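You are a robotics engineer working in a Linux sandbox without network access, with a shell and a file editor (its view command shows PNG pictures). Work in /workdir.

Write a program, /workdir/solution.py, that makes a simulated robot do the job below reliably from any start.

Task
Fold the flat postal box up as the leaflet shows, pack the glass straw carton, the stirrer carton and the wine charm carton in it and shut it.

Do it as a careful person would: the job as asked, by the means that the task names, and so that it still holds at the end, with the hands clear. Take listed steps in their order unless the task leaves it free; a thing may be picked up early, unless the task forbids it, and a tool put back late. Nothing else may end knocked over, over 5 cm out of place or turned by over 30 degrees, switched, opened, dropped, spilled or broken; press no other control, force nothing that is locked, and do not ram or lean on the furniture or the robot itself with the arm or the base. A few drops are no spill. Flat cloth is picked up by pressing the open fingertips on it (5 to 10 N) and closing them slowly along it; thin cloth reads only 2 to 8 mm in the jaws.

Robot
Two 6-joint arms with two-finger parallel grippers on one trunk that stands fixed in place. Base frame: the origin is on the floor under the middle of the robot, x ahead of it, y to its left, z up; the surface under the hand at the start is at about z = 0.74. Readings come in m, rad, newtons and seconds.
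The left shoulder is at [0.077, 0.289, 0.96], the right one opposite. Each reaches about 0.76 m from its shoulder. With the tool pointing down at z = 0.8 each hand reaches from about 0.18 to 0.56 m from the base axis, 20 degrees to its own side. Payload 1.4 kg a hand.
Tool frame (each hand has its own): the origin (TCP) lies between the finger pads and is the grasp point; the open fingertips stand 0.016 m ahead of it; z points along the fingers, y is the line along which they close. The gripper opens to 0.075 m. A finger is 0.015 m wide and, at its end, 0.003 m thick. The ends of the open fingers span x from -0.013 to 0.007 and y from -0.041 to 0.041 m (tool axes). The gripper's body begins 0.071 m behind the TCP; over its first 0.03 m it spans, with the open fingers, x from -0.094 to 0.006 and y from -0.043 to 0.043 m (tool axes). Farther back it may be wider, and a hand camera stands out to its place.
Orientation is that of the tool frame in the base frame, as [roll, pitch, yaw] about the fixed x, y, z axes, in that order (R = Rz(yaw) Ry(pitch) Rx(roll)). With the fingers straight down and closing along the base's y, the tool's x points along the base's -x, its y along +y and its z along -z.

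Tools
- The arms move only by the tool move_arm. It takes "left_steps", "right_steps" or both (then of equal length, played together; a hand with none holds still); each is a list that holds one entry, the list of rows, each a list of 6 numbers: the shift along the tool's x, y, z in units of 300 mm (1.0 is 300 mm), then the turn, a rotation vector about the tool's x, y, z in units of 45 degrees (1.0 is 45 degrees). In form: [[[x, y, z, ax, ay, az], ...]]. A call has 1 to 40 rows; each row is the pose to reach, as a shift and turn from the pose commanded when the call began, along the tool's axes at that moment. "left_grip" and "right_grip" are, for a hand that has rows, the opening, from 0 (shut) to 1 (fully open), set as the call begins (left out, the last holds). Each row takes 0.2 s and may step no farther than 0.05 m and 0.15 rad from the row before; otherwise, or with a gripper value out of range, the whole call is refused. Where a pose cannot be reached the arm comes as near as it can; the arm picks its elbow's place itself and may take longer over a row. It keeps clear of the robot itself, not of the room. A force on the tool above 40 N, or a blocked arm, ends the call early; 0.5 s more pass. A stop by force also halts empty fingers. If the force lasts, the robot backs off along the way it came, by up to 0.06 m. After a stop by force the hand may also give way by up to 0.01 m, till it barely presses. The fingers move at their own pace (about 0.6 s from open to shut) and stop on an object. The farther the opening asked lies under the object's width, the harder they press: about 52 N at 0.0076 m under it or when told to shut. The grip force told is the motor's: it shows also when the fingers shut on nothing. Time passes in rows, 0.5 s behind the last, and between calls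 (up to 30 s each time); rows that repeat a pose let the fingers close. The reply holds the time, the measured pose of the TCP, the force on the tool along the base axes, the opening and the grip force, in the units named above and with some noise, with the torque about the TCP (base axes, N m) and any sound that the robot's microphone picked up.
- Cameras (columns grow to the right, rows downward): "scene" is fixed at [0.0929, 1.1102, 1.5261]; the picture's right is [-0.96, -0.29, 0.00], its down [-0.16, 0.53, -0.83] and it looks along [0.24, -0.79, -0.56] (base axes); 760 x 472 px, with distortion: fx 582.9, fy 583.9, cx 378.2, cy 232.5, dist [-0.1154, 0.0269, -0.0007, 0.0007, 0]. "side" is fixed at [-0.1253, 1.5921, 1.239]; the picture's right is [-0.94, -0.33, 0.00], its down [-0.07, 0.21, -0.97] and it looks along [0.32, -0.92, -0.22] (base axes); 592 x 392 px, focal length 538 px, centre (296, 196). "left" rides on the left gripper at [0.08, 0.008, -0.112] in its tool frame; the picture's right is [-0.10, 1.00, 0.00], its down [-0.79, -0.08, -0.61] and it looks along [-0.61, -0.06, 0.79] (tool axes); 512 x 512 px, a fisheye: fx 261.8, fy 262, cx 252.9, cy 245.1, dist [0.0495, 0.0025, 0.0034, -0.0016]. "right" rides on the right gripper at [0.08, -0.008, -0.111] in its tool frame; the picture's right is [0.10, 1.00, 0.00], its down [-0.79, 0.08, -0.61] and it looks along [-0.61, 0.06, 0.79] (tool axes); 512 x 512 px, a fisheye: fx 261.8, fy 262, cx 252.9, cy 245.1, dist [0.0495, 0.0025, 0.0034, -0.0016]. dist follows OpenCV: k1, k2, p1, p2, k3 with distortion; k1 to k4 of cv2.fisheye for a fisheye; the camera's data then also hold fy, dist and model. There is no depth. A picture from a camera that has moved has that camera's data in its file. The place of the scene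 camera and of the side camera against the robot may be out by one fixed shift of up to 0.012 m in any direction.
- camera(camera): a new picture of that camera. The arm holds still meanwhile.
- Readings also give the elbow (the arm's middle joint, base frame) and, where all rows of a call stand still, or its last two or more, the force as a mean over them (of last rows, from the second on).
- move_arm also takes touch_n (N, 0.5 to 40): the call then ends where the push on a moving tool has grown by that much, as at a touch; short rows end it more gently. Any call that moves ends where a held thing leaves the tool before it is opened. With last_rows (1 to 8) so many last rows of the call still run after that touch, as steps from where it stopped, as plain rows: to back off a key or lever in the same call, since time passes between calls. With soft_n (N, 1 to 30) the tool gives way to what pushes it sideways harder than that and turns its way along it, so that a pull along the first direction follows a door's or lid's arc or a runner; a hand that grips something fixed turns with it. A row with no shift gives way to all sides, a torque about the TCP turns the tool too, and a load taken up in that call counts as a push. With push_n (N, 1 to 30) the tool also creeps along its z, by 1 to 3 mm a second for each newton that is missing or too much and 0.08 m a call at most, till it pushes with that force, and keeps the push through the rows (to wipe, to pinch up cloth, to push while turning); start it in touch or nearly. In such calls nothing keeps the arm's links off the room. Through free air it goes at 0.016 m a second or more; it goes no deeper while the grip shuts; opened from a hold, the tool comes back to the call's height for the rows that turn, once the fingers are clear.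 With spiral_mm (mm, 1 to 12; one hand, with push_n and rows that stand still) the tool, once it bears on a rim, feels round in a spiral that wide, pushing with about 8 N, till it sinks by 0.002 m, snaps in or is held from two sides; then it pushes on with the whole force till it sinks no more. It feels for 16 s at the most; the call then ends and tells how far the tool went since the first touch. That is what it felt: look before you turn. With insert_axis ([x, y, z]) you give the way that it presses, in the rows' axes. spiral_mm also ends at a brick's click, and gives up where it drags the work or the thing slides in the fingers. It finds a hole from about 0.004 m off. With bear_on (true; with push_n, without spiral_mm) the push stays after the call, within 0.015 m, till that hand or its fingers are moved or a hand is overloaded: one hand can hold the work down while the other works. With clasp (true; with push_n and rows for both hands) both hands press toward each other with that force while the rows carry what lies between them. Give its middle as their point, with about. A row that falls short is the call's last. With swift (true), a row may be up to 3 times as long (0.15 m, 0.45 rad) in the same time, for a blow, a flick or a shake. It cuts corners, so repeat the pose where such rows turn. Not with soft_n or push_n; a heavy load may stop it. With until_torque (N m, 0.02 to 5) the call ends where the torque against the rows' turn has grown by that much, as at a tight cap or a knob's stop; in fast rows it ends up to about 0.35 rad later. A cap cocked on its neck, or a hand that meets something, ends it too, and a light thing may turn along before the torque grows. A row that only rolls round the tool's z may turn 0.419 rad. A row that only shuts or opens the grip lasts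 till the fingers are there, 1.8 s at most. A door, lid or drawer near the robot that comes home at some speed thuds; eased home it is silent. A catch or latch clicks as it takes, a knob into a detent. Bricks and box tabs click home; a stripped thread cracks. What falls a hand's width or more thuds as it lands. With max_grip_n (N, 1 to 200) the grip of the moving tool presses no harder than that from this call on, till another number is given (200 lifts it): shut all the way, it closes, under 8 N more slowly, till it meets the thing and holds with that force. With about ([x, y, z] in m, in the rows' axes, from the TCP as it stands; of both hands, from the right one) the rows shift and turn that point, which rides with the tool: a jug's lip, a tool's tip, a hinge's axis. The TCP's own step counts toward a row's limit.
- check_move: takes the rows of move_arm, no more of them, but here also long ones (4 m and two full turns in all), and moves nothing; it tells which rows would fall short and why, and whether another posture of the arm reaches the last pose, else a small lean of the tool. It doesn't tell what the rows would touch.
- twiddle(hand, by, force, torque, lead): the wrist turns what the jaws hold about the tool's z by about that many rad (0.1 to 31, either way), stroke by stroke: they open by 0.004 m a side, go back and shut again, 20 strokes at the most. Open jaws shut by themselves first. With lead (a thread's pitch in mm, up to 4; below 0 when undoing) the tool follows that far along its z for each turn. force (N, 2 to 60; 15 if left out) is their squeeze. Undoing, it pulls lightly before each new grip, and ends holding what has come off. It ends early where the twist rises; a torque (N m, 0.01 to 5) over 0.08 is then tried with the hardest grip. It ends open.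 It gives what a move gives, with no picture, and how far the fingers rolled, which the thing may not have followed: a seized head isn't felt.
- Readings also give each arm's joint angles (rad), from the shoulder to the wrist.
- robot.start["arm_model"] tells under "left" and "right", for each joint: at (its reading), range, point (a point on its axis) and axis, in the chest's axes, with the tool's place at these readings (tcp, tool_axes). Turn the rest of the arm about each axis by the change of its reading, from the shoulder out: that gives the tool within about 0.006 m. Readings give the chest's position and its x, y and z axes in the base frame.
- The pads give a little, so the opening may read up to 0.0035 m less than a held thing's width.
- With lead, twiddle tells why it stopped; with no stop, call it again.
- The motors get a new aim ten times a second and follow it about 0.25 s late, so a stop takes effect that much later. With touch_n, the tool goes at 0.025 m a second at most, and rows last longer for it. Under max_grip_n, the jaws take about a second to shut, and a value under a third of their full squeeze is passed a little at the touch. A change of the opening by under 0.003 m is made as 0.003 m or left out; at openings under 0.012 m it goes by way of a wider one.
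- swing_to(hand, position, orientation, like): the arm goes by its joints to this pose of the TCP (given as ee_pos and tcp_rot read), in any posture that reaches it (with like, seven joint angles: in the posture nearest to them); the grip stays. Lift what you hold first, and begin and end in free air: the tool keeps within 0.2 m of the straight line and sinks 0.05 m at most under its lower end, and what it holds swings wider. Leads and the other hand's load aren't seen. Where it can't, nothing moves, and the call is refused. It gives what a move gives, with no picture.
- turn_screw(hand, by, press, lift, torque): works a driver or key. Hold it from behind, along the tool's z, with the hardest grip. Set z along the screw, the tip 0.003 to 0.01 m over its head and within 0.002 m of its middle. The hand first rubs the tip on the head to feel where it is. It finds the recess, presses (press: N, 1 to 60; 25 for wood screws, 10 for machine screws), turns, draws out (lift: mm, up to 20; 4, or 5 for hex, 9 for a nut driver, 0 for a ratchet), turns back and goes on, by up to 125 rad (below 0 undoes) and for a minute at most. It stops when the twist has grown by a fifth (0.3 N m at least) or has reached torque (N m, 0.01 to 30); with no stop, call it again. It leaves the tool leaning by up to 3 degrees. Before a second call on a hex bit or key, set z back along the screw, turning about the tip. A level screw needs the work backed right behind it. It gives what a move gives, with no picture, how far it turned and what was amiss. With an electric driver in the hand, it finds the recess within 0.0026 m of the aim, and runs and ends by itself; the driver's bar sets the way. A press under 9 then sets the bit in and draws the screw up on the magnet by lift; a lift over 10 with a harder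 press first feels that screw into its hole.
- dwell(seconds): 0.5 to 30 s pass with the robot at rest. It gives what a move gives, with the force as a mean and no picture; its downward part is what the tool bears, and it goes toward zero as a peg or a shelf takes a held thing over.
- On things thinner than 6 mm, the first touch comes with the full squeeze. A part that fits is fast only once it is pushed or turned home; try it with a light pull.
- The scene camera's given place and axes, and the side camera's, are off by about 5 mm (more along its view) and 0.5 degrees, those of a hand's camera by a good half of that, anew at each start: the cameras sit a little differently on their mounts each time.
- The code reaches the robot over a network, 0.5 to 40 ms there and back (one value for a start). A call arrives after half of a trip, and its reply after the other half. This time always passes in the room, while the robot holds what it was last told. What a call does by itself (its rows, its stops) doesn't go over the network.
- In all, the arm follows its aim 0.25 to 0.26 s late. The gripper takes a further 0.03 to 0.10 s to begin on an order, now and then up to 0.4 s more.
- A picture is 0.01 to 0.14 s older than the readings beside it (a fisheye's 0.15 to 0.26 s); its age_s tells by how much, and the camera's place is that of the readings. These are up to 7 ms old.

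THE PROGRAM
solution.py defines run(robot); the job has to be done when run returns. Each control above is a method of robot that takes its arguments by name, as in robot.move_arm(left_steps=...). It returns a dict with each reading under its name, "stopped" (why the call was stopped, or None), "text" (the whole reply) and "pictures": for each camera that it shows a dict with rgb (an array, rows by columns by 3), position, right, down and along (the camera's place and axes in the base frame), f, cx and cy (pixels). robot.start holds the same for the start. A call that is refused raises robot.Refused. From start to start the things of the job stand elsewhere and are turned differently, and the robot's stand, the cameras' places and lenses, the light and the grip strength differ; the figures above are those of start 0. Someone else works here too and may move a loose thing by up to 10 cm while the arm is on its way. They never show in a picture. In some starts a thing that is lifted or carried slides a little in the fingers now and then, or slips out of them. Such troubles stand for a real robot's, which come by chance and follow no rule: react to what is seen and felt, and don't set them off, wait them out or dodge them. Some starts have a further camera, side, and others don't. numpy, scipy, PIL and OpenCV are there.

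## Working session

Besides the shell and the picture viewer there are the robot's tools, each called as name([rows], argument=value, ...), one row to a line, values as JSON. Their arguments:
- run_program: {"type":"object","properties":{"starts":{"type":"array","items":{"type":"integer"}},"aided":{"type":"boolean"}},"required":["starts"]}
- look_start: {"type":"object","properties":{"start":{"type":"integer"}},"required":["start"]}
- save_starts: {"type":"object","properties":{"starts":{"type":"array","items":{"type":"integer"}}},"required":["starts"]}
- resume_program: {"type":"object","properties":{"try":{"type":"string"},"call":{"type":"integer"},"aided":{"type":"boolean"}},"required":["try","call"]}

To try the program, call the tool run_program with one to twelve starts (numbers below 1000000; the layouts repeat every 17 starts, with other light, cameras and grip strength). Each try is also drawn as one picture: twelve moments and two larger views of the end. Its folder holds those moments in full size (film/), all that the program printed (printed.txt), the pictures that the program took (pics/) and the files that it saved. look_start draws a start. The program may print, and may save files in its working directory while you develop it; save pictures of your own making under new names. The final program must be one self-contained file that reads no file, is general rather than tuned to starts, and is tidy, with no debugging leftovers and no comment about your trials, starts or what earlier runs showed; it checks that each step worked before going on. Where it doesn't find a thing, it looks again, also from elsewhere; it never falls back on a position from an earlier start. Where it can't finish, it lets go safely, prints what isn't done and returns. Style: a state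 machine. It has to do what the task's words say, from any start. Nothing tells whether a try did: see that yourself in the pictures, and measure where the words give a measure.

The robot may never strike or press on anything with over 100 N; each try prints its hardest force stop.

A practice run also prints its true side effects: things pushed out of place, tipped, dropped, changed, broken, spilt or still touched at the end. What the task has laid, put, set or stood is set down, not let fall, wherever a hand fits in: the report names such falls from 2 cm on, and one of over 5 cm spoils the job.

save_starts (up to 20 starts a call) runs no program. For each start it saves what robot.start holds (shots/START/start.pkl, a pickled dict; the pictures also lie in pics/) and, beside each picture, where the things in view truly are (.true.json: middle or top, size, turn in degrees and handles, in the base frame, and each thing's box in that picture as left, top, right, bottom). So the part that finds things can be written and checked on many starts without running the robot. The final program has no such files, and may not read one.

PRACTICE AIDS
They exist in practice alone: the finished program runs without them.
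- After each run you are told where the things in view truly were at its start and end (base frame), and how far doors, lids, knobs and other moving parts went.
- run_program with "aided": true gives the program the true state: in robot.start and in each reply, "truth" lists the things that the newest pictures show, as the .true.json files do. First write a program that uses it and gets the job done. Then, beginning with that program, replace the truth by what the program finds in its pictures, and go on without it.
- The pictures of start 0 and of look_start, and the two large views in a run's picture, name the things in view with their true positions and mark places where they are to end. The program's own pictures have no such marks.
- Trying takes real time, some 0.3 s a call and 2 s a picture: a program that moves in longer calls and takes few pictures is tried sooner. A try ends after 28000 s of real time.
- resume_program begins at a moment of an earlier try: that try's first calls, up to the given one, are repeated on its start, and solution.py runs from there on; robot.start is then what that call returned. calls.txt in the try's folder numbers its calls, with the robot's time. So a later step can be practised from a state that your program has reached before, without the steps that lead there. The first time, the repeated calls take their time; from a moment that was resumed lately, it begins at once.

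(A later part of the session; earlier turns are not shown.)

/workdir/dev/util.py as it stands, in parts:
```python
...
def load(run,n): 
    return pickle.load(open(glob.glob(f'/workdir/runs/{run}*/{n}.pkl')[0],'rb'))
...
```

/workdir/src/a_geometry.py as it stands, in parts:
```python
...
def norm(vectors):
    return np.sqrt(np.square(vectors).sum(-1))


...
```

```bash
cd /workdir/runs; tail -12 092_start0/log.txt | cut -c1-200; echo ------; cat 092_start9/log.txt | cut -c1-180; echo -----; cat 092_start13/log.txt | cut -c1-170
```

```text
               ^^^^^^^^^^^^^^^^^^^^^^^^^^^^^^^^^^
  File "solution.py", line 547, in move
    self.play(commands, grips or {}, options)
    ~~~~~~~~~^^^^^^^^^^^^^^^^^^^^^^^^^^^^^^^^
  File "solution.py", line 571, in play
    self.check(reply)
    ~~~~~~~~~~^^^^^^^
  File "solution.py", line 579, in check
    raise Trouble(reply['stopped'])
<run_path>.Trouble: stopped in row 1 (left hand): the force on the tool passed its limit at 40 N (the readings are from after the stop); the commanded pose is now the measured one

end [37] t=61 cpu=4 side_l=8
------
[6] t=9 cpu=2 lifting side_l
  plan 2.00 left z[-0. -0. -1.] share 1.0  at [ 0.425  0.162 78.991]
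  -> side_l^26 | true side_l=9 | seen side_l=9
[25] t=42 cpu=4 lifting side_l
  plan 2.00 left z[ 0. -0. -1.] share 1.0  at [ 0.423  0.163 78.858]
  -> side_l^34 | true side_l=14 | seen side_l=14
[44] t=76 cpu=5 lifting side_l
  plan 2.00 left z[ 0. -0. -1.] share 1.0  at [ 0.423  0.163 78.858]
  -> side_l^38 | true side_l=18 | seen side_l=18
[63] t=109 cpu=7 lifting side_l
  plan 2.00 left z[ 0. -0. -1.] share 1.0  at [ 0.425  0.162 78.655]
  -> side_l^43 | true side_l=20 | seen side_l=20
[82] t=142 cpu=8 bending side_l
  plan 1.09 left z[ 0.  -0.4 -0.9] share 1.0  at [ 0.428  0.162 78.655]
  -> side_l^106 | true side_l=62 | seen side_l=62
[99] t=182 cpu=9 lifting side_r
[99] t=182 cpu=10 sliding the box
  slid toward [ 0.385  0.15  30.   ] now [ 0.383  0.15  29.449]
  plan 2.00 left z[-0.  0. -1.] share 1.0  at [ 0.383  0.15  29.449]
  -> side_r^27 | true side_r=10 | seen side_r=10
[135] t=252 cpu=11 lifting side_r
  plan 2.00 left z[-0.  0. -1.] share 1.0  at [ 0.384  0.149 29.723]
  -> side_r^35 | true side_r=14 | seen side_r=14
[154] t=284 cpu=11 lifting side_r
  plan 2.00 left z[-0.  0. -1.] share 1.0  at [ 0.383  0.15  29.655]
   [167] stopped: stopped in row 1 (left hand): the force on the tool passed its limit at 40 N (the readings are from after the 
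*k)
  File "solution.py", line 1438, in fold_sides
    self.lift_edge(name)
    ~~~~~~~~~~~~~~^^^^^^
  File "solution.py", line 1616, in lift_edge
    hands.move({hand: [way(roll, opening, 24 * plan.worker.share, up, pull)]}, {hand: 0},
    ~~~~~~~~~~^^^^^^^^^^^^^^^^^^^^^^^^^^^^^^^^^^^^^^^^^^^^^^^^^^^^^^^^^^^^^^^^^^^^^^^^^^^
               max_grip_n=11 + 0.4 * (count % 2))
               ^^^^^^^^^^^^^^^^^^^^^^^^^^^^^^^^^^
  File "solution.py", line 547, in move
    self.play(commands, grips or {}, options)
    ~~~~~~~~~^^^^^^^^^^^^^^^^^^^^^^^^^^^^^^^^
  File "solution.py", line 571, in play
    self.check(reply)
    ~~~~~~~~~~^^^^^^^
  File "solution.py", line 579, in check
    raise Trouble(reply['stopped'])
<run_path>.Trouble: stopped in row 1 (left hand): the force on the tool passed its limit at 40 N (the readings are from after the stop); the commanded pose is now the measured one

end [167] t=304 cpu=11 side_l=61 side_r=16
-----
[6] t=9 cpu=2 lifting side_l
  plan 2.00 left z[-0. -0. -1.] share 1.0  at [ 0.418  0.089 -1.127]
  -> side_l^28 | true side_l=11 | seen side_l=11
[25] t=41 cpu=4 lifting side_l
  plan 2.00 left z[ 0. -0. -1.] share 1.0  at [ 0.419  0.091 -1.442]
  -> side_l^38 | true side_l=17 | seen side_l=17
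[44] t=74 cpu=5 lifting side_l
  plan 2.00 left z[-0. -0. -1.] share 1.0  at [ 0.419  0.092 -1.26 ]
  -> side_l^46 | true side_l=22 | seen side_l=22
[63] t=108 cpu=7 bending side_l
  plan 1.75 left z[ 0.  -0.8 -0.6] share 1.0  at [ 0.419  0.093 -1.447]
  -> side_l^108 | true side_l=63 | seen side_l=63
[80] t=146 cpu=8 lifting side_r
  plan 1.88 left z[ 0.2  0.  -1. ] share 1.0  at [ 0.418  0.089 -1.618]
  -> side_r^27 | true side_r=10 | seen side_r=10
[103] t=185 cpu=9 lifting side_r
  plan 1.88 left z[ 0.2  0.  -1. ] share 1.0  at [ 0.418  0.089 -1.754]
  -> side_r^37 | true side_r=16 | seen side_r=16
[126] t=222 cpu=9 lifting side_r
  plan 1.88 left z[ 0.2  0.  -1. ] share 1.0  at [ 0.418  0.088 -1.622]
  -> side_r^44 | true side_r=21 | seen side_r=21
[149] t=261 cpu=10 folding side_r
  plan 1.97 right z[ 0.   0.5 -0.8] share 1.0 hold [ 0.   -0.02] 1.0 at [ 0.417  0.088 -1.758]
  -> side_r^159 | true side_r=92 | seen side_r=92
[198] t=316 cpu=12 folding side_l
  plan 1.90 left z[ 0.  -0.7 -0.7] share 1.0 hold [-0.05  0.02] 1.0 at [ 0.417  0.088 -1.808]
  -> side_l^160 | true side_l=91 | seen side_l=91
[239] t=366 cpu=13 bending ear_lf
[239] t=366 cpu=15 sliding the box
  slid toward [ 0.41  0.17 82.  ] now [ 0.408  0.171 81.577]
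  plan 1.51 left z[-0.2  0.2 -1. ] share 1.0 hold [-0.16 -0.  ] 1.0 at [ 0.408  0.171 81.577]
  -> ear_lf^160 | true ear_lf=95 | seen ear_lf=95
[277] t=453 cpu=17 bending ear_rf
[277] t=453 cpu=18 sliding the box
  slid toward [ 0.385  0.095 70.   ] now [ 0.383  0.096 69.971]
  plan 1.38 right z[ 0. -0. -1.] share 1.0 hold [ 0.05 -0.  ] 1.0 at [ 0.383  0.096 69.971]
  -> ear_rf^114 | true ear_rf=67 | seen ear_rf=67
[317] t=539 cpu=20 bending ear_rf
  plan 1.45 left z[ 0.1 -0.2 -1. ] share 1.0 hold [-0.16 -0.  ] 1.0 at [ 0.383  0.096 69.971]
  -> ear_rf^161 | true ear_rf=96 | seen ear_rf=96
[341] t=590 cpu=21 bending ear_lb
  plan 1.69 left z[-0.2 -0.1 -1. ] share 1.0 hold [-0.16  0.  ] 1.0 at [ 0.383  0.097 69.909]
  -> ear_lb^161 | true ear_lb=96 | seen ear_lb=96
[366] t=649 cpu=23 bending ear_rb
  plan 1.09 left z[-0. -0. -1.] share 1.0 hold [-0.11  0.  ] 1.0 at [ 0.382  0.097 70.37 ]
  -> ear_rb^115 | true ear_rb=67 | seen ear_rb=67
[390] t=699 cpu=24 bending ear_rb
  plan 1.62 left z[-0.1 -0.2 -1. ] share 1.0 hold [-0.17  0.  ] 1.0 at [ 0.384  0.096 69.486]
  -> ear_rb^161 | true ear_rb=96 | seen ear_rb=96
[414] t=750 cpu=25 bending front
  plan 2.00 right z[-0. -0. -1.] share 1.0  at [ 0.384  0.096 69.486]
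  -> front^37 | true front=18 | seen front=18
[432] t=786 cpu=26 rolling the front wall
  plan 1.84 right z[ 0.4 -0.  -0.9] share 1.0 hold [0.05 0.  ] 1.0 at [ 0.385  0.096 69.27 ]
   [468] stopped: stopped in row 3 (right hand): the held thing left the tool; the commanded pose is now the measured one
  -> front^91 top^99 inner^108 ear_lf^94 ear_rf^95 | true inner=101 top=78 front=90 ear_rf=90 ear_lf=90 | seen ear_lf=90 ear_rf=90 front=90 top=78 inner=101
[490] t=860 cpu=27 seating the front wall
  plan 1.98 left z[ 0.1 -0.  -1. ] share 1.0  at [ 0.393  0.107 69.566]
   [496] heard: click, click
  -> top^86 inner^101 | true inner=94 top=86 | seen top=86 inner=94
[501] t=882 cpu=27 lifting wing_l
[501] t=882 cpu=28 sliding the box
  slid toward [  0.52    0.135 160.   ] now [  0.52    0.136 159.486]
  plan 1.94 left z[-0. -0. -1.] share 1.0  at [  0.52    0.136 159.486]
  -> wing_l^34 | true wing_l=14 | seen wing_l=14
[539] t=952 cpu=29 lifting wing_l
  plan 1.94 left z[-0. -0. -1.] share 1.0  at [  0.52    0.135 159.971]
  -> wing_l^50 | true wing_l=25 | seen wing_l=25
[562] t=994 cpu=29 folding wing_l
  plan 1.75 right z[ 0.3 -0.5 -0.8] share 1.0 hold [ 0.22 -0.02] 1.0 at [  0.52    0.134 159.868]
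  -> wing_l^170 | true wing_l=101 | seen wing_l=101
[598] t=1048 cpu=31 lifting wing_r
  plan 2.00 left z[ 0.  0. -1.] share 1.0  at [  0.52    0.134 159.868]
  -> wing_r^35 | true wing_r=15 | seen wing_r=15
[621] t=1088 cpu=31 lifting wing_r
  plan 2.00 left z[-0.  0. -1.] share 1.0  at [  0.52    0.134 159.909]
  -> wing_r^50 | true wing_r=25 | seen wing_r=25
[644] t=1131 cpu=32 folding wing_r
  plan 1.77 left z[ 0.   0.5 -0.8] share 1.0 hold [0.16 0.04] 1.0 at [  0.521   0.135 159.566]
  -> wing_r^164 | true wing_r=97 | seen wing_r=97
[679] t=1185 cpu=33 raising the back wall
[679] t=1185 cpu=34 sliding the box
  slid toward [ 0.36   0.145 94.   ] now [ 0.359  0.146 93.883]
  plan 0.83 left z[-0.4 -0.1 -0.9] share 1.0 hold [-0.03  0.  ] 1.0 at [ 0.359  0.146 93.883]
  -> back^75 lid^2 | true back=32 lid=-2 | seen back=32 lid=-2
[732] t=1275 cpu=36 bending flap
  plan 1.10 left z[-0.7 -0.3 -0.7] share 1.0 hold [-0.07 -0.  ] 1.0 at [ 0.362  0.14  91.622]
  -> flap^135 | true flap=80 | seen flap=80
[753] t=1320 cpu=37 packing the glass straw carton
  plan 1.66 right z[ 0.6 -0.  -0.8] share 1.0  at [ 0.362  0.142 91.762]
[774] t=1358 cpu=38 packing the stirrer carton
  plan 1.49 right z[ 0.6 -0.  -0.8] share 1.0  at [ 0.362  0.142 91.442]
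[796] t=1395 cpu=38 packing the wine charm carton
  plan 1.22 right z[ 0.4 -0.  -0.9] share 1.0  at [ 0.362  0.142 91.442]
[818] t=1432 cpu=39 shutting the lid
  plan 1.72 left z[-0.5 -0.  -0.8] share 1.0 hold [-0.07  0.  ] 1.0 at [ 0.361  0.141 91.442]
  -> back^91 lid^95 flap^102 | true back=88 lid=94 flap=86 | seen back=88 lid=94 flap=86
end [864] t=1500 cpu=40 inner=93 top=86 front=90 ear_rf=90 side_r=91 ear_lf=90 side_l=90 back=88 ear_rb=92 ear_lb=92 wing_l=100 lid=94 wing_r=97 flap=86
```

```bash
cd /workdir/src; sed -n 1,140p g_steps.py
```

```text
# ======================================================================== the steps

# With the box at these places (x, y, heading), both arms reach its sides, its body, or its lid while that lies flat.
SIDES_HOME, BODY_HOME, LID_HOME = np.array([[0.41, 0.15, 30], [0.41, 0.17, 82], [0.52, 0.135, 160]])
RIM = 0.056


def _finger_skin():
    """Points on the shut fingers, from their tip."""
    points = []
    for z in np.r_[np.linspace(0.0145, -0.005, 20), np.linspace(-0.007, -0.055, 21)]:
        thickness = np.interp(-z, [-0.015, 0, 0.02, 0.04, 0.057], [0.003, 0.0048, 0.01, 0.017, 0.024])
        points += product((0.0065, np.interp(-z, [-0.015, 0.04], [-0.005, -0.05])), (thickness, -thickness), [z])
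    return np.array(points) - TIP


FINGER_SKIN = _finger_skin()

# The middle of the free edge by which a panel is folded, its width, and how far aside a hand may take it.
FreeEdge = namedtuple('FreeEdge', 'spot width aside')
FREE_EDGES = {'side_l': FreeEdge((0, 0.1548), 0.0533, 0.05), 'side_r': FreeEdge((0, -0.1548), 0.0533, 0.05),
              'wing_l': FreeEdge((0.218, 0.142), 0.045, 0.018), 'wing_r': FreeEdge((0.218, -0.142), 0.045, 0.018)}


def home_for(name):
    return SIDES_HOME if name in SIDES else LID_HOME


def rest_after(fold):
    """The angle to which card springs back from a fold that was held for some seconds."""
    return 0.64 * max(fold - 11, 0)


def edge_height(name, angles):
    return apply(panel_pose(name, angles), [*FREE_EDGES[name].spot, 0])[2]


def lean(toward, tilt, roll):
    """Fingers down, then pointing by `tilt` toward an azimuth; `roll` turns the jaws."""
    return about(UP, toward) @ about(Y, -tilt) @ about(UP, roll) @ DOWN


def slope(tilt, side, roll):
    """Fingers down, then pointing by `side` to the left and by `tilt` toward the lid."""
    return about(Y, -tilt) @ about(X, side) @ about(UP, roll) @ DOWN


def lowest_corner(axes):
    """The x of the fingertip's corner that meets a level face first."""
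    return 0.001 if abs(axes[2, 0]) < 0.05 else -0.005 if axes[2, 0] > 0 else 0.007


def lying(angles):
    return [name for name, matrix in zip(PANELS, panel_poses(angles)) if matrix[2, 2] > 0.99]


# ---- a hand that holds the box down

def hold_stops(way, opening, later, angles):
    yield Stop('above', way.shifted(UP * 0.06), opening, angles)
    yield Stop('hold', way, opening, angles)
    yield Stop('alone', way.shifted(), opening, {**angles, **later})


def floor_holds(spots, force, later, angles):
    """Options to press the shut fingers on flat card, at spots that are given with their merit."""
    leans = [(0, 0, roll) for roll in range(0, 360, 60)] + list(product(range(0, 360, 45), (18, 35), range(0, 360, 90)))
    touch = lying(angles)
    return [Option(merit - tilt / 200, touch,
                   partial(hold_stops, Way([*spot, 0.001], lean(toward, tilt, roll), -UP * force), 0, later))
            for spot, merit in spots for toward, tilt, roll in leans]


def rim_holds(force, later, places=(-0.06, 0, 0.06), azimuths=(-90, -45, 0, 45, 90), tilts=(20, 35, 48)):
    """Options to press the shut fingers on the top of the front wall."""
    return [Option(-tilt / 200 - abs(y) * 3, FRONT_WALL + EARS[:2],
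                   partial(hold_stops, Way([-0.0732, y, RIM], lean(toward, tilt, roll), -UP * force), 0, later))
            for y, toward, tilt, roll in product(places, azimuths, tilts, range(0, 360, 45))]


# ---- raising a flat panel by its edge, between the open jaws of one hand

class JawLift(namedtuple('JawLift', 'name along flip side')):
    """One fingertip presses the blank inside of the crease; the other one grips the panel's edge and rises."""

    def way(self, inside, roll, opening, press=0, lift=0, pull=0):
        crease, outward, _, axis = hinge(self.name, {})
        crease = crease + axis * (([*FREE_EDGES[self.name].spot, 0] - crease) @ axis + self.along)
        across = outward * np.cos(np.radians(roll)) + UP * np.sin(np.radians(roll))
        up = cross(axis, across)
        fingers = about(across, self.side) @ -up
        axes = frame(fingers, cross(across * self.flip, fingers))
        at = np.array([lowest_corner(axes), -self.flip * opening / 2, TIP[2]])
        force = up * lift - UP * press - outward * pull
        return Way(crease - outward * inside + UP * CARD / 2, axes, force, at, cross(across * opening, up * lift))

    def rows(self, inside, rest):
        """The panel's angle, the hand's roll, the opening and the outer finger's lift, as the hand rolls."""
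        width, first = FREE_EDGES[self.name].width, np.radians(-2.4)
        height = width * np.sin(np.radians(rest) - first) - inside * np.sin(first)
        for roll in first + np.radians([0, 2, 4.5, 7, 10, 13.5, 17, 21]):
            slant = np.arcsin(min((height + inside * np.sin(roll)) / width, 0.94))
            angle = np.degrees(roll + slant)
            opening = width * np.cos(slant) + inside * np.cos(roll) + CARD / 2 * np.sin(slant)
            lift = 0.19 / width * min((angle - rest) / 13, 1) * np.cos(slant)
            yield angle, np.degrees(roll), opening, lift * (1 if rest < 2 else np.interp(slant, [0.1, 0.5], [0.7, 0]))

    def inside(self, opening, rest):
        return opening - FREE_EDGES[self.name].width * np.cos(np.radians(rest))

    def stops(self, angles):
        inside = self.inside(0.069, angles[self.name])
        yield Stop('hover', self.way(inside, -2.4, WIDE).shifted(UP * 0.06), WIDE, angles)
        yield Stop('work', self.way(inside, -2.4, WIDE, 24), WIDE, angles)
        yield Stop('work', self.way(inside, 20, 0.06, 24), 0.06, {**angles, self.name: 50})


def edge_lifting(name, angles):
    touch, aside = with_children(name) + lying(angles), FREE_EDGES[name].aside * 0.6
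    lifts = [JawLift(name, *rest) for rest in product((0, -aside, aside), (1, -1), (0, -12, 12, -25, 25))]
    options = [Option(-abs(lift.side) / 100 - abs(lift.along) * 6, touch, lift.stops, lift) for lift in lifts]
    return Step(Choices(options, angles, presses=True), home=home_for(name))


# ---- pushing a panel round with the shut fingers

def against(name, angles, spot, axes, force):
    """The shut fingers touch the outer face of a panel, with their tip behind that spot of the blank."""
    matrix, number, skin = panel_pose(name, angles), NUMBER[name], FINGER_SKIN @ axes.T
    local = skin @ matrix[:3, :3] + [*spot, 0]
    over = ((local >= PANEL_LOW[number]) & (local <= PANEL_HIGH[number]))[:, :2].all(1)
    tip = apply(matrix, [*spot, -local[over, 2].max()])
    tip[2] = max(tip[2], -skin[:, 2].min())
    return Way(tip, axes, matrix[:3, 2] * force)


def behind(name, angles, spot, axes, force, depth=0.014):
    """The shut fingers touch a rising panel from outside, with their tip `depth` below that spot of its edge."""
    _, outward, normal, _ = hinge(name, angles)
    away, skin = hinge(name, {}).outward, FINGER_SKIN @ axes.T
```

```bash
cd /workdir; cat > src/forces.py <<'EOF'
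import pickle,sys,numpy as np
np.set_printoptions(precision=1,suppress=True,linewidth=200)
R=pickle.load(open(f'/workdir/runs/{sys.argv[1]}/rec.pkl','rb')); a,b=int(sys.argv[2]),int(sys.argv[3]); h=sys.argv[4]; n=sys.argv[5]
for k in R:
    if a<=k['call']<=b:
        r=k['r']; print(k['call'],k['name'][:5],'F',np.array(r[h+'_contact_force']),'|%.0f|'%np.linalg.norm(r[h+'_contact_force']),'cmd',k['ways'][h]['force'],'op %.1f'%(r[h+'_opening']*1e3),'g %.0f'%r[h+'_grasp_force'],'err',(k['points'][h]-k['ways'][h]['point'])*1e3,'%.0f'%k['angles'].get(n,-1))
EOF
python3 src/forces.py 092_start0 8 37 left side_l; echo; python3 src/forces.py 092_start9 155 168 left side_r; echo;  python3 src/forces.py 092_start13 45 58 left side_l
```

```text
8 dwell F [0.3 0.2 0.9] |1| cmd [0. 0. 0.] op 75.0 g 0 err [ 0.2  0.5 -1.8] 0
10 move_ F [ 3.8  1.1 16.1] |17| cmd [ -0.   -0.1 -16. ] op 74.9 g 0 err [ 0.6 -0.3 59.7] 0
11 move_ F [ 0.9 -0.4 17.5] |18| cmd [ -0.   -0.1 -16. ] op 65.1 g 6 err [-1.2  0.5 -2.1] 1
12 move_ F [ 0.8  6.9 25.4] |26| cmd [ -0.2  -6.  -24. ] op 62.4 g 6 err [-0.3  4.1 -1.4] 1
13 move_ F [ 1.4  5.1 20.2] |21| cmd [ -0.2  -6.  -23.3] op 62.1 g 15 err [-1.2  1.8 -2.8] 4
14 move_ F [ 2.   6.4 20.4] |21| cmd [ -0.2  -6.1 -22.5] op 62.0 g 14 err [-1.2  1.9 -2.2] 7
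15 move_ F [-2.3  6.5 18.8] |20| cmd [ -0.2  -6.2 -21.7] op 61.9 g 13 err [-0.9  1.4 -2.1] 10
16 move_ F [ 1.9  6.8 16.1] |18| cmd [ -0.2  -6.4 -20.7] op 61.7 g 12 err [-1.3  1.3 -1.8] 14
17 move_ F [-2.4  7.5 19.6] |21| cmd [ -0.2  -6.7 -20.5] op 61.4 g 10 err [-0.9  0.9 -1.3] 18
18 move_ F [-1.1  7.3 19.1] |20| cmd [ -0.2  -6.9 -20.6] op 61.1 g 9 err [-1.5  0.9 -1.8] 22
19 move_ F [-3.7  8.5 20.9] |23| cmd [ -0.2  -7.  -20.6] op 57.7 g 5 err [-1.6  0.6 -1.8] 25
20 dwell F [-2.   6.4 19.2] |20| cmd [ -0.2  -7.  -20.6] op 52.2 g 8 err [-1.4  0.8 -2.4] 23
21 move_ F [ 7.3 -2.4 -0.1] |8| cmd [ 0.  0. -3.] op 74.9 g 0 err [-2.5 -7.8 -7.2] 7
22 move_ F [ 0.4  0.3 -3.6] |4| cmd [0. 0. 0.] op 75.0 g 0 err [ -1.4   7.7 -59.9] 7
23 move_ F [ 5.  -5.2 -1.8] |7| cmd [0. 0. 0.] op 75.0 g 0 err [ 42.1  73.1 -36.4] 7
24 dwell F [ 2.7 -3.7 -0.6] |5| cmd [0. 0. 0.] op 75.0 g 0 err [-3.1  2.8  0.2] 7
26 move_ F [-8.5 -0.4  0.6] |9| cmd [0. 0. 0.] op 75.0 g 0 err [-59.5 -49.2  17.4] 7
27 dwell F [-5.2 -0.2  1.4] |5| cmd [0. 0. 0.] op 75.0 g 0 err [ 0.5  1.5 -0.9] 7
29 move_ F [-0.2 -0.5 17.2] |17| cmd [ -0.   -0.1 -16. ] op 74.8 g 0 err [ 1.3  1.1 60.9] 7
30 move_ F [-0.6 -1.1 17. ] |17| cmd [ -0.   -0.1 -16. ] op 72.4 g 3 err [-0.9  2.9 -2.3] 7
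31 move_ F [ 0.   7.7 25.5] |27| cmd [ -0.2  -6.  -24. ] op 66.5 g 14 err [ 0.1 11.3 -1.7] 8
32 move_ F [ 0.2  5.2 20.9] |22| cmd [ -0.2  -6.  -23.6] op 66.3 g 13 err [-0.7  3.6 -2.8] 11
33 move_ F [-1.   5.7 18.4] |19| cmd [ -0.2  -6.  -23.1] op 66.1 g 11 err [-0.9  4.  -2.2] 15
34 move_ F [-0.4  6.7 17.9] |19| cmd [ -0.2  -6.1 -22.7] op 65.9 g 11 err [-0.7  3.4 -1.6] 18
35 move_ F [-3.8  8.  19.7] |22| cmd [ -0.2  -6.2 -22.4] op 65.6 g 10 err [-0.7  3.4 -1.6] 22
36 move_ F [-3.9  9.  22.1] |24| cmd [ -0.2  -6.1 -22.6] op 65.1 g 7 err [-0.5  3.2 -2. ] 26
37 move_ F [ 0.9 -0.3  0.8] |1| cmd [ -0.2  -5.4 -22.7] op 61.1 g 0 err [-0.9  2.7 -2.2] 8

155 move_ F [-12.2   6.2  -0.1] |14| cmd [0. 0. 0.] op 75.0 g 0 err [-47.3 -34.3  59.7] 14
156 dwell F [-7.4  3.8 -0.3] |8| cmd [0. 0. 0.] op 75.0 g 0 err [-1.1  1.4  1.6] 14
158 move_ F [ 4.4 -1.6 18.4] |19| cmd [ -0.    0.1 -16. ] op 74.4 g 0 err [ 0.1  1.8 64.1] 14
159 move_ F [-4.3  3.8 17.8] |19| cmd [ -0.    0.1 -16. ] op 70.1 g 6 err [-1.3  0.9  1. ] 14
160 move_ F [ 7.3 -8.2 23. ] |25| cmd [ -3.    5.2 -24. ] op 66.3 g 13 err [ 1.3 -5.6  1.3] 16
161 move_ F [ 7.3 -7.4 21.9] |24| cmd [ -3.    5.2 -23.8] op 66.3 g 12 err [ 1.4 -1.3  0.1] 18
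162 move_ F [ 6.1 -7.6 21.2] |23| cmd [ -3.    5.2 -23.5] op 66.0 g 10 err [ 1.3 -1.6 -0.1] 21
163 move_ F [ 6.  -8.  21.5] |24| cmd [ -3.    5.3 -23.3] op 65.7 g 8 err [ 1.3 -1.3 -0.3] 25
164 move_ F [ 3.3 -6.1 21. ] |22| cmd [ -2.8   4.8 -23.2] op 62.3 g 7 err [ 1.3 -0.8 -0.5] 28
165 move_ F [ 3.7 -6.1 21. ] |22| cmd [ -2.4   4.2 -23.3] op 58.0 g 11 err [ 1.1 -0.8 -0.6] 32
166 move_ F [ 3.8 -5.9 21.4] |23| cmd [ -2.    3.5 -23.5] op 57.7 g 8 err [ 2.  -1.3 -1. ] 36
167 move_ F [ 1.5 -1.6  0.4] |2| cmd [ -1.5   2.7 -23.6] op 53.0 g 0 err [ 2.2 -1.4 -1.1] 16

45 move_ F [ 2.3 -1.2 -0.5] |3| cmd [0. 0. 0.] op 75.1 g 0 err [-57.8 -54.1  20.6] 17
46 dwell F [ 3.6 -2.1 -1.5] |4| cmd [0. 0. 0.] op 75.1 g 0 err [-1.8  0.8 -1.8] 17
48 move_ F [ 0.3 -1.6 18.4] |18| cmd [ -0.   -0.1 -16. ] op 74.8 g 0 err [-1.1  0.7 60.7] 17
49 move_ F [-0.2 -1.  18.5] |19| cmd [ -0.   -0.1 -16. ] op 72.4 g 3 err [-0.8  0.9 -0.8] 17
50 move_ F [-2.6  8.3 25.7] |27| cmd [ -0.1  -6.  -24. ] op 67.0 g 14 err [0.4 9.4 0. ] 17
51 move_ F [-3.   7.7 24.1] |25| cmd [ -0.1  -6.  -23.8] op 66.6 g 12 err [-0.3  3.2 -0. ] 20
52 move_ F [-0.4  7.7 25.8] |27| cmd [ -0.1  -6.  -23.6] op 66.3 g 10 err [-0.4  3.7  0. ] 24
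53 move_ F [ 0.6  7.3 25.6] |27| cmd [ -0.1  -5.7 -23.5] op 66.0 g 8 err [-0.7  3.   0. ] 28
54 move_ F [-2.6  7.3 23.5] |25| cmd [ -0.1  -5.  -23.5] op 63.2 g 10 err [-0.7  2.8  0.1] 32
55 move_ F [-0.6  5.8 24.7] |25| cmd [ -0.1  -4.2 -23.7] op 62.2 g 14 err [-0.5  3.2  0. ] 36
56 move_ F [ 1.6  2.9 23.1] |23| cmd [ -0.1  -3.3 -23.8] op 61.5 g 10 err [-0.9  3.1 -0.2] 41
57 move_ F [-2.6  4.  23.9] |24| cmd [ -0.1  -2.3 -24. ] op 59.5 g 9 err [-1.   3.1 -0. ] 46
58 dwell F [-2.7  4.4 24.5] |25| cmd [ -0.1  -2.3 -24. ] op 59.5 g 10 err [-1.   3.3 -1. ] 46
```

```bash
cd /workdir; cat dev/cam.py; cat > src/mont.py <<'EOF'
import pickle,sys,cv2,numpy as np
E=[e for e in pickle.load(open(f'/workdir/runs/{sys.argv[1]}/events.pkl','rb')) if e[0]=='see']
print(len(E),'pictures'); H=int(sys.argv[2]); cols=int(sys.argv[3]); idx=eval(sys.argv[4]); T=[]
for i in idx:
    e=E[i]; im=cv2.imdecode(e[2]['rgb'],1); im=cv2.resize(im,(H,H),interpolation=cv2.INTER_AREA); cv2.putText(im,f'{i} {e[1][0]} c{e[3]["call"]}',(3,14),0,0.45,(0,255,255),1); T.append(im)
while len(T)%cols: T.append(T[0]*0)
cv2.imwrite('/workdir/v/a.png',np.vstack([np.hstack(T[i:i+cols]) for i in range(0,len(T),cols)]))
print({k:v for k,v in E[0][2].items() if k!='rgb'})
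EOF
python3 src/mont.py 092_start13 300 6 "range(2,122,5)"
```

```text
import numpy as np, cv2
class Cam:
    def __init__(s,p):
        s.rgb=p.get('rgb'); s.pos=np.array(p['position'],float)
        R=np.array([p['right'],p['down'],p['along']],float); u,_,vt=np.linalg.svd(R); s.R=u@vt
        s.f=np.array([p['f'],p.get('fy',p['f'])]); s.c=np.array([p['cx'],p['cy']])
        s.model=p.get('model','pinhole'); s.dist=np.array(p.get('dist',[0]*5),float)
    def project(s,P):
        X=(np.asarray(P,float)-s.pos)@s.R.T
        k=s.dist
        if s.model=='fisheye':
            r=np.hypot(X[...,0],X[...,1])+1e-12; t=np.arctan2(r,X[...,2]); t2=t*t
            xy=X[...,:2]*(t*(1+t2*(k[0]+t2*(k[1]+t2*(k[2]+t2*k[3]))))/r)[...,None]
        else:
            z=np.maximum(X[...,2],1e-3); x=np.clip(X[...,0]/z,-1.5,1.5); y=np.clip(X[...,1]/z,-1.5,1.5); r2=x*x+y*y
            g=1+r2*(k[0]+r2*(k[1]+r2*k[4]))
            xy=np.stack([x*g+2*k[2]*x*y+k[3]*(r2+2*x*x),y*g+k[2]*(r2+2*y*y)+2*k[3]*x*y],-1)
        return xy*s.f+s.c
    def rays(s,uv):
        uv=np.asarray(uv,float); xy=(uv-s.c)/s.f; k=s.dist
        if s.model=='fisheye':
            td=np.linalg.norm(xy,axis=-1)+1e-12; t=td.copy()
            for _ in range(10):
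                t2=t*t; t=td/(1+t2*(k[0]+t2*(k[1]+t2*(k[2]+t2*k[3]))))
            d=np.concatenate([xy*(np.sin(t)/td)[...,None],np.cos(t)[...,None]],-1)
        else:
            x0,y0=xy[...,0],xy[...,1]; x,y=x0,y0
            for _ in range(10):
                r2=x*x+y*y; g=1+r2*(k[0]+r2*(k[1]+r2*k[4]))
                x,y=(x0-2*k[2]*x*y-k[3]*(r2+2*x*x))/g,(y0-k[2]*(r2+2*y*y)-2*k[3]*x*y)/g
            d=np.stack([x,y,np.ones_like(x)],-1); d/=np.linalg.norm(d,axis=-1,keepdims=True)
        return d@s.R
    def on_plane(s,uv,z):
        d=s.rays(uv); return s.pos+d*((z-s.pos[2])/d[...,2])[...,None]
115 picturesTraceback (most recent call last):
  File "/workdir/src/mont.py", line 5, in <module>
    e=E[i]; im=cv2.imdecode(e[2]['rgb'],1); im=cv2.resize(im,(H,H),interpolation=cv2.INTER_AREA); cv2.putText(im,f'{i} {e[1][0]} c{e[3]["call"]}',(3,14),0,0.45,(0,255,255),1); T.append(im)
      ~^^^
IndexError: list index out of range
```

View /workdir/v/a.png

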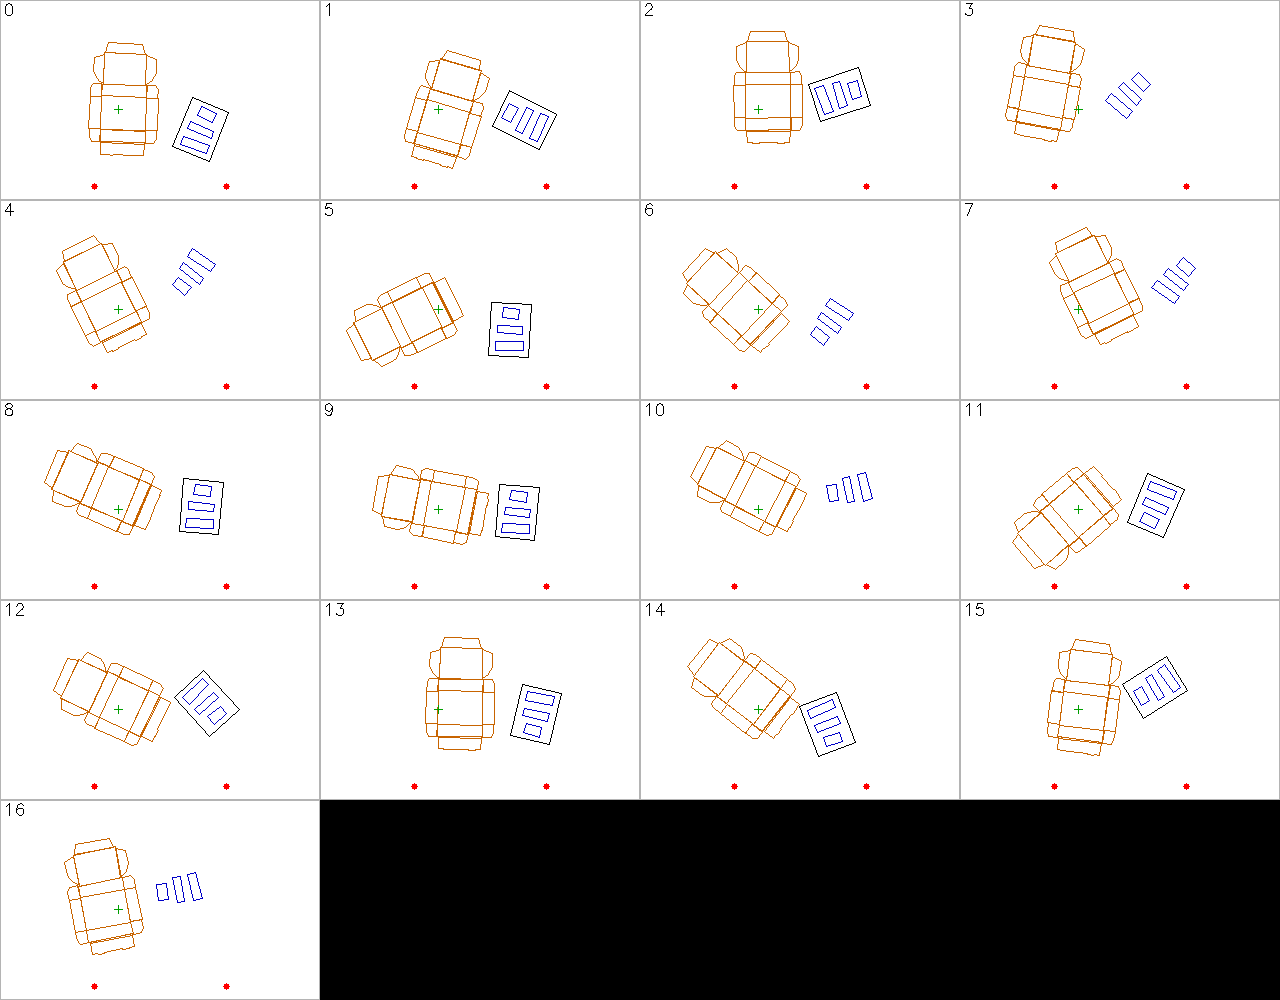

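```bash
cd /workdir; python3 src/mont.py 092_start13 330 5 "[2,3,4,10,13,14,28,29,33,34,43,54,63,64,67,68,69,72,84,90,96,97,103,112,113]"
```

```text
115 pictures
{'position': array([0.2567, 0.3926, 1.1253]), 'right': array([0.0711, 0.9971, 0.0253]), 'down': array([ 0.5724, -0.0616,  0.8176]), 'along': array([ 0.8169, -0.0436, -0.5751]), 'f': 261.8, 'cx': 252.9, 'cy': 245.1, 'fy': 262.0, 'dist': array([ 0.0495,  0.0025,  0.0034, -0.0016]), 'model': 'fisheye', 'age_s': 0.198}
```

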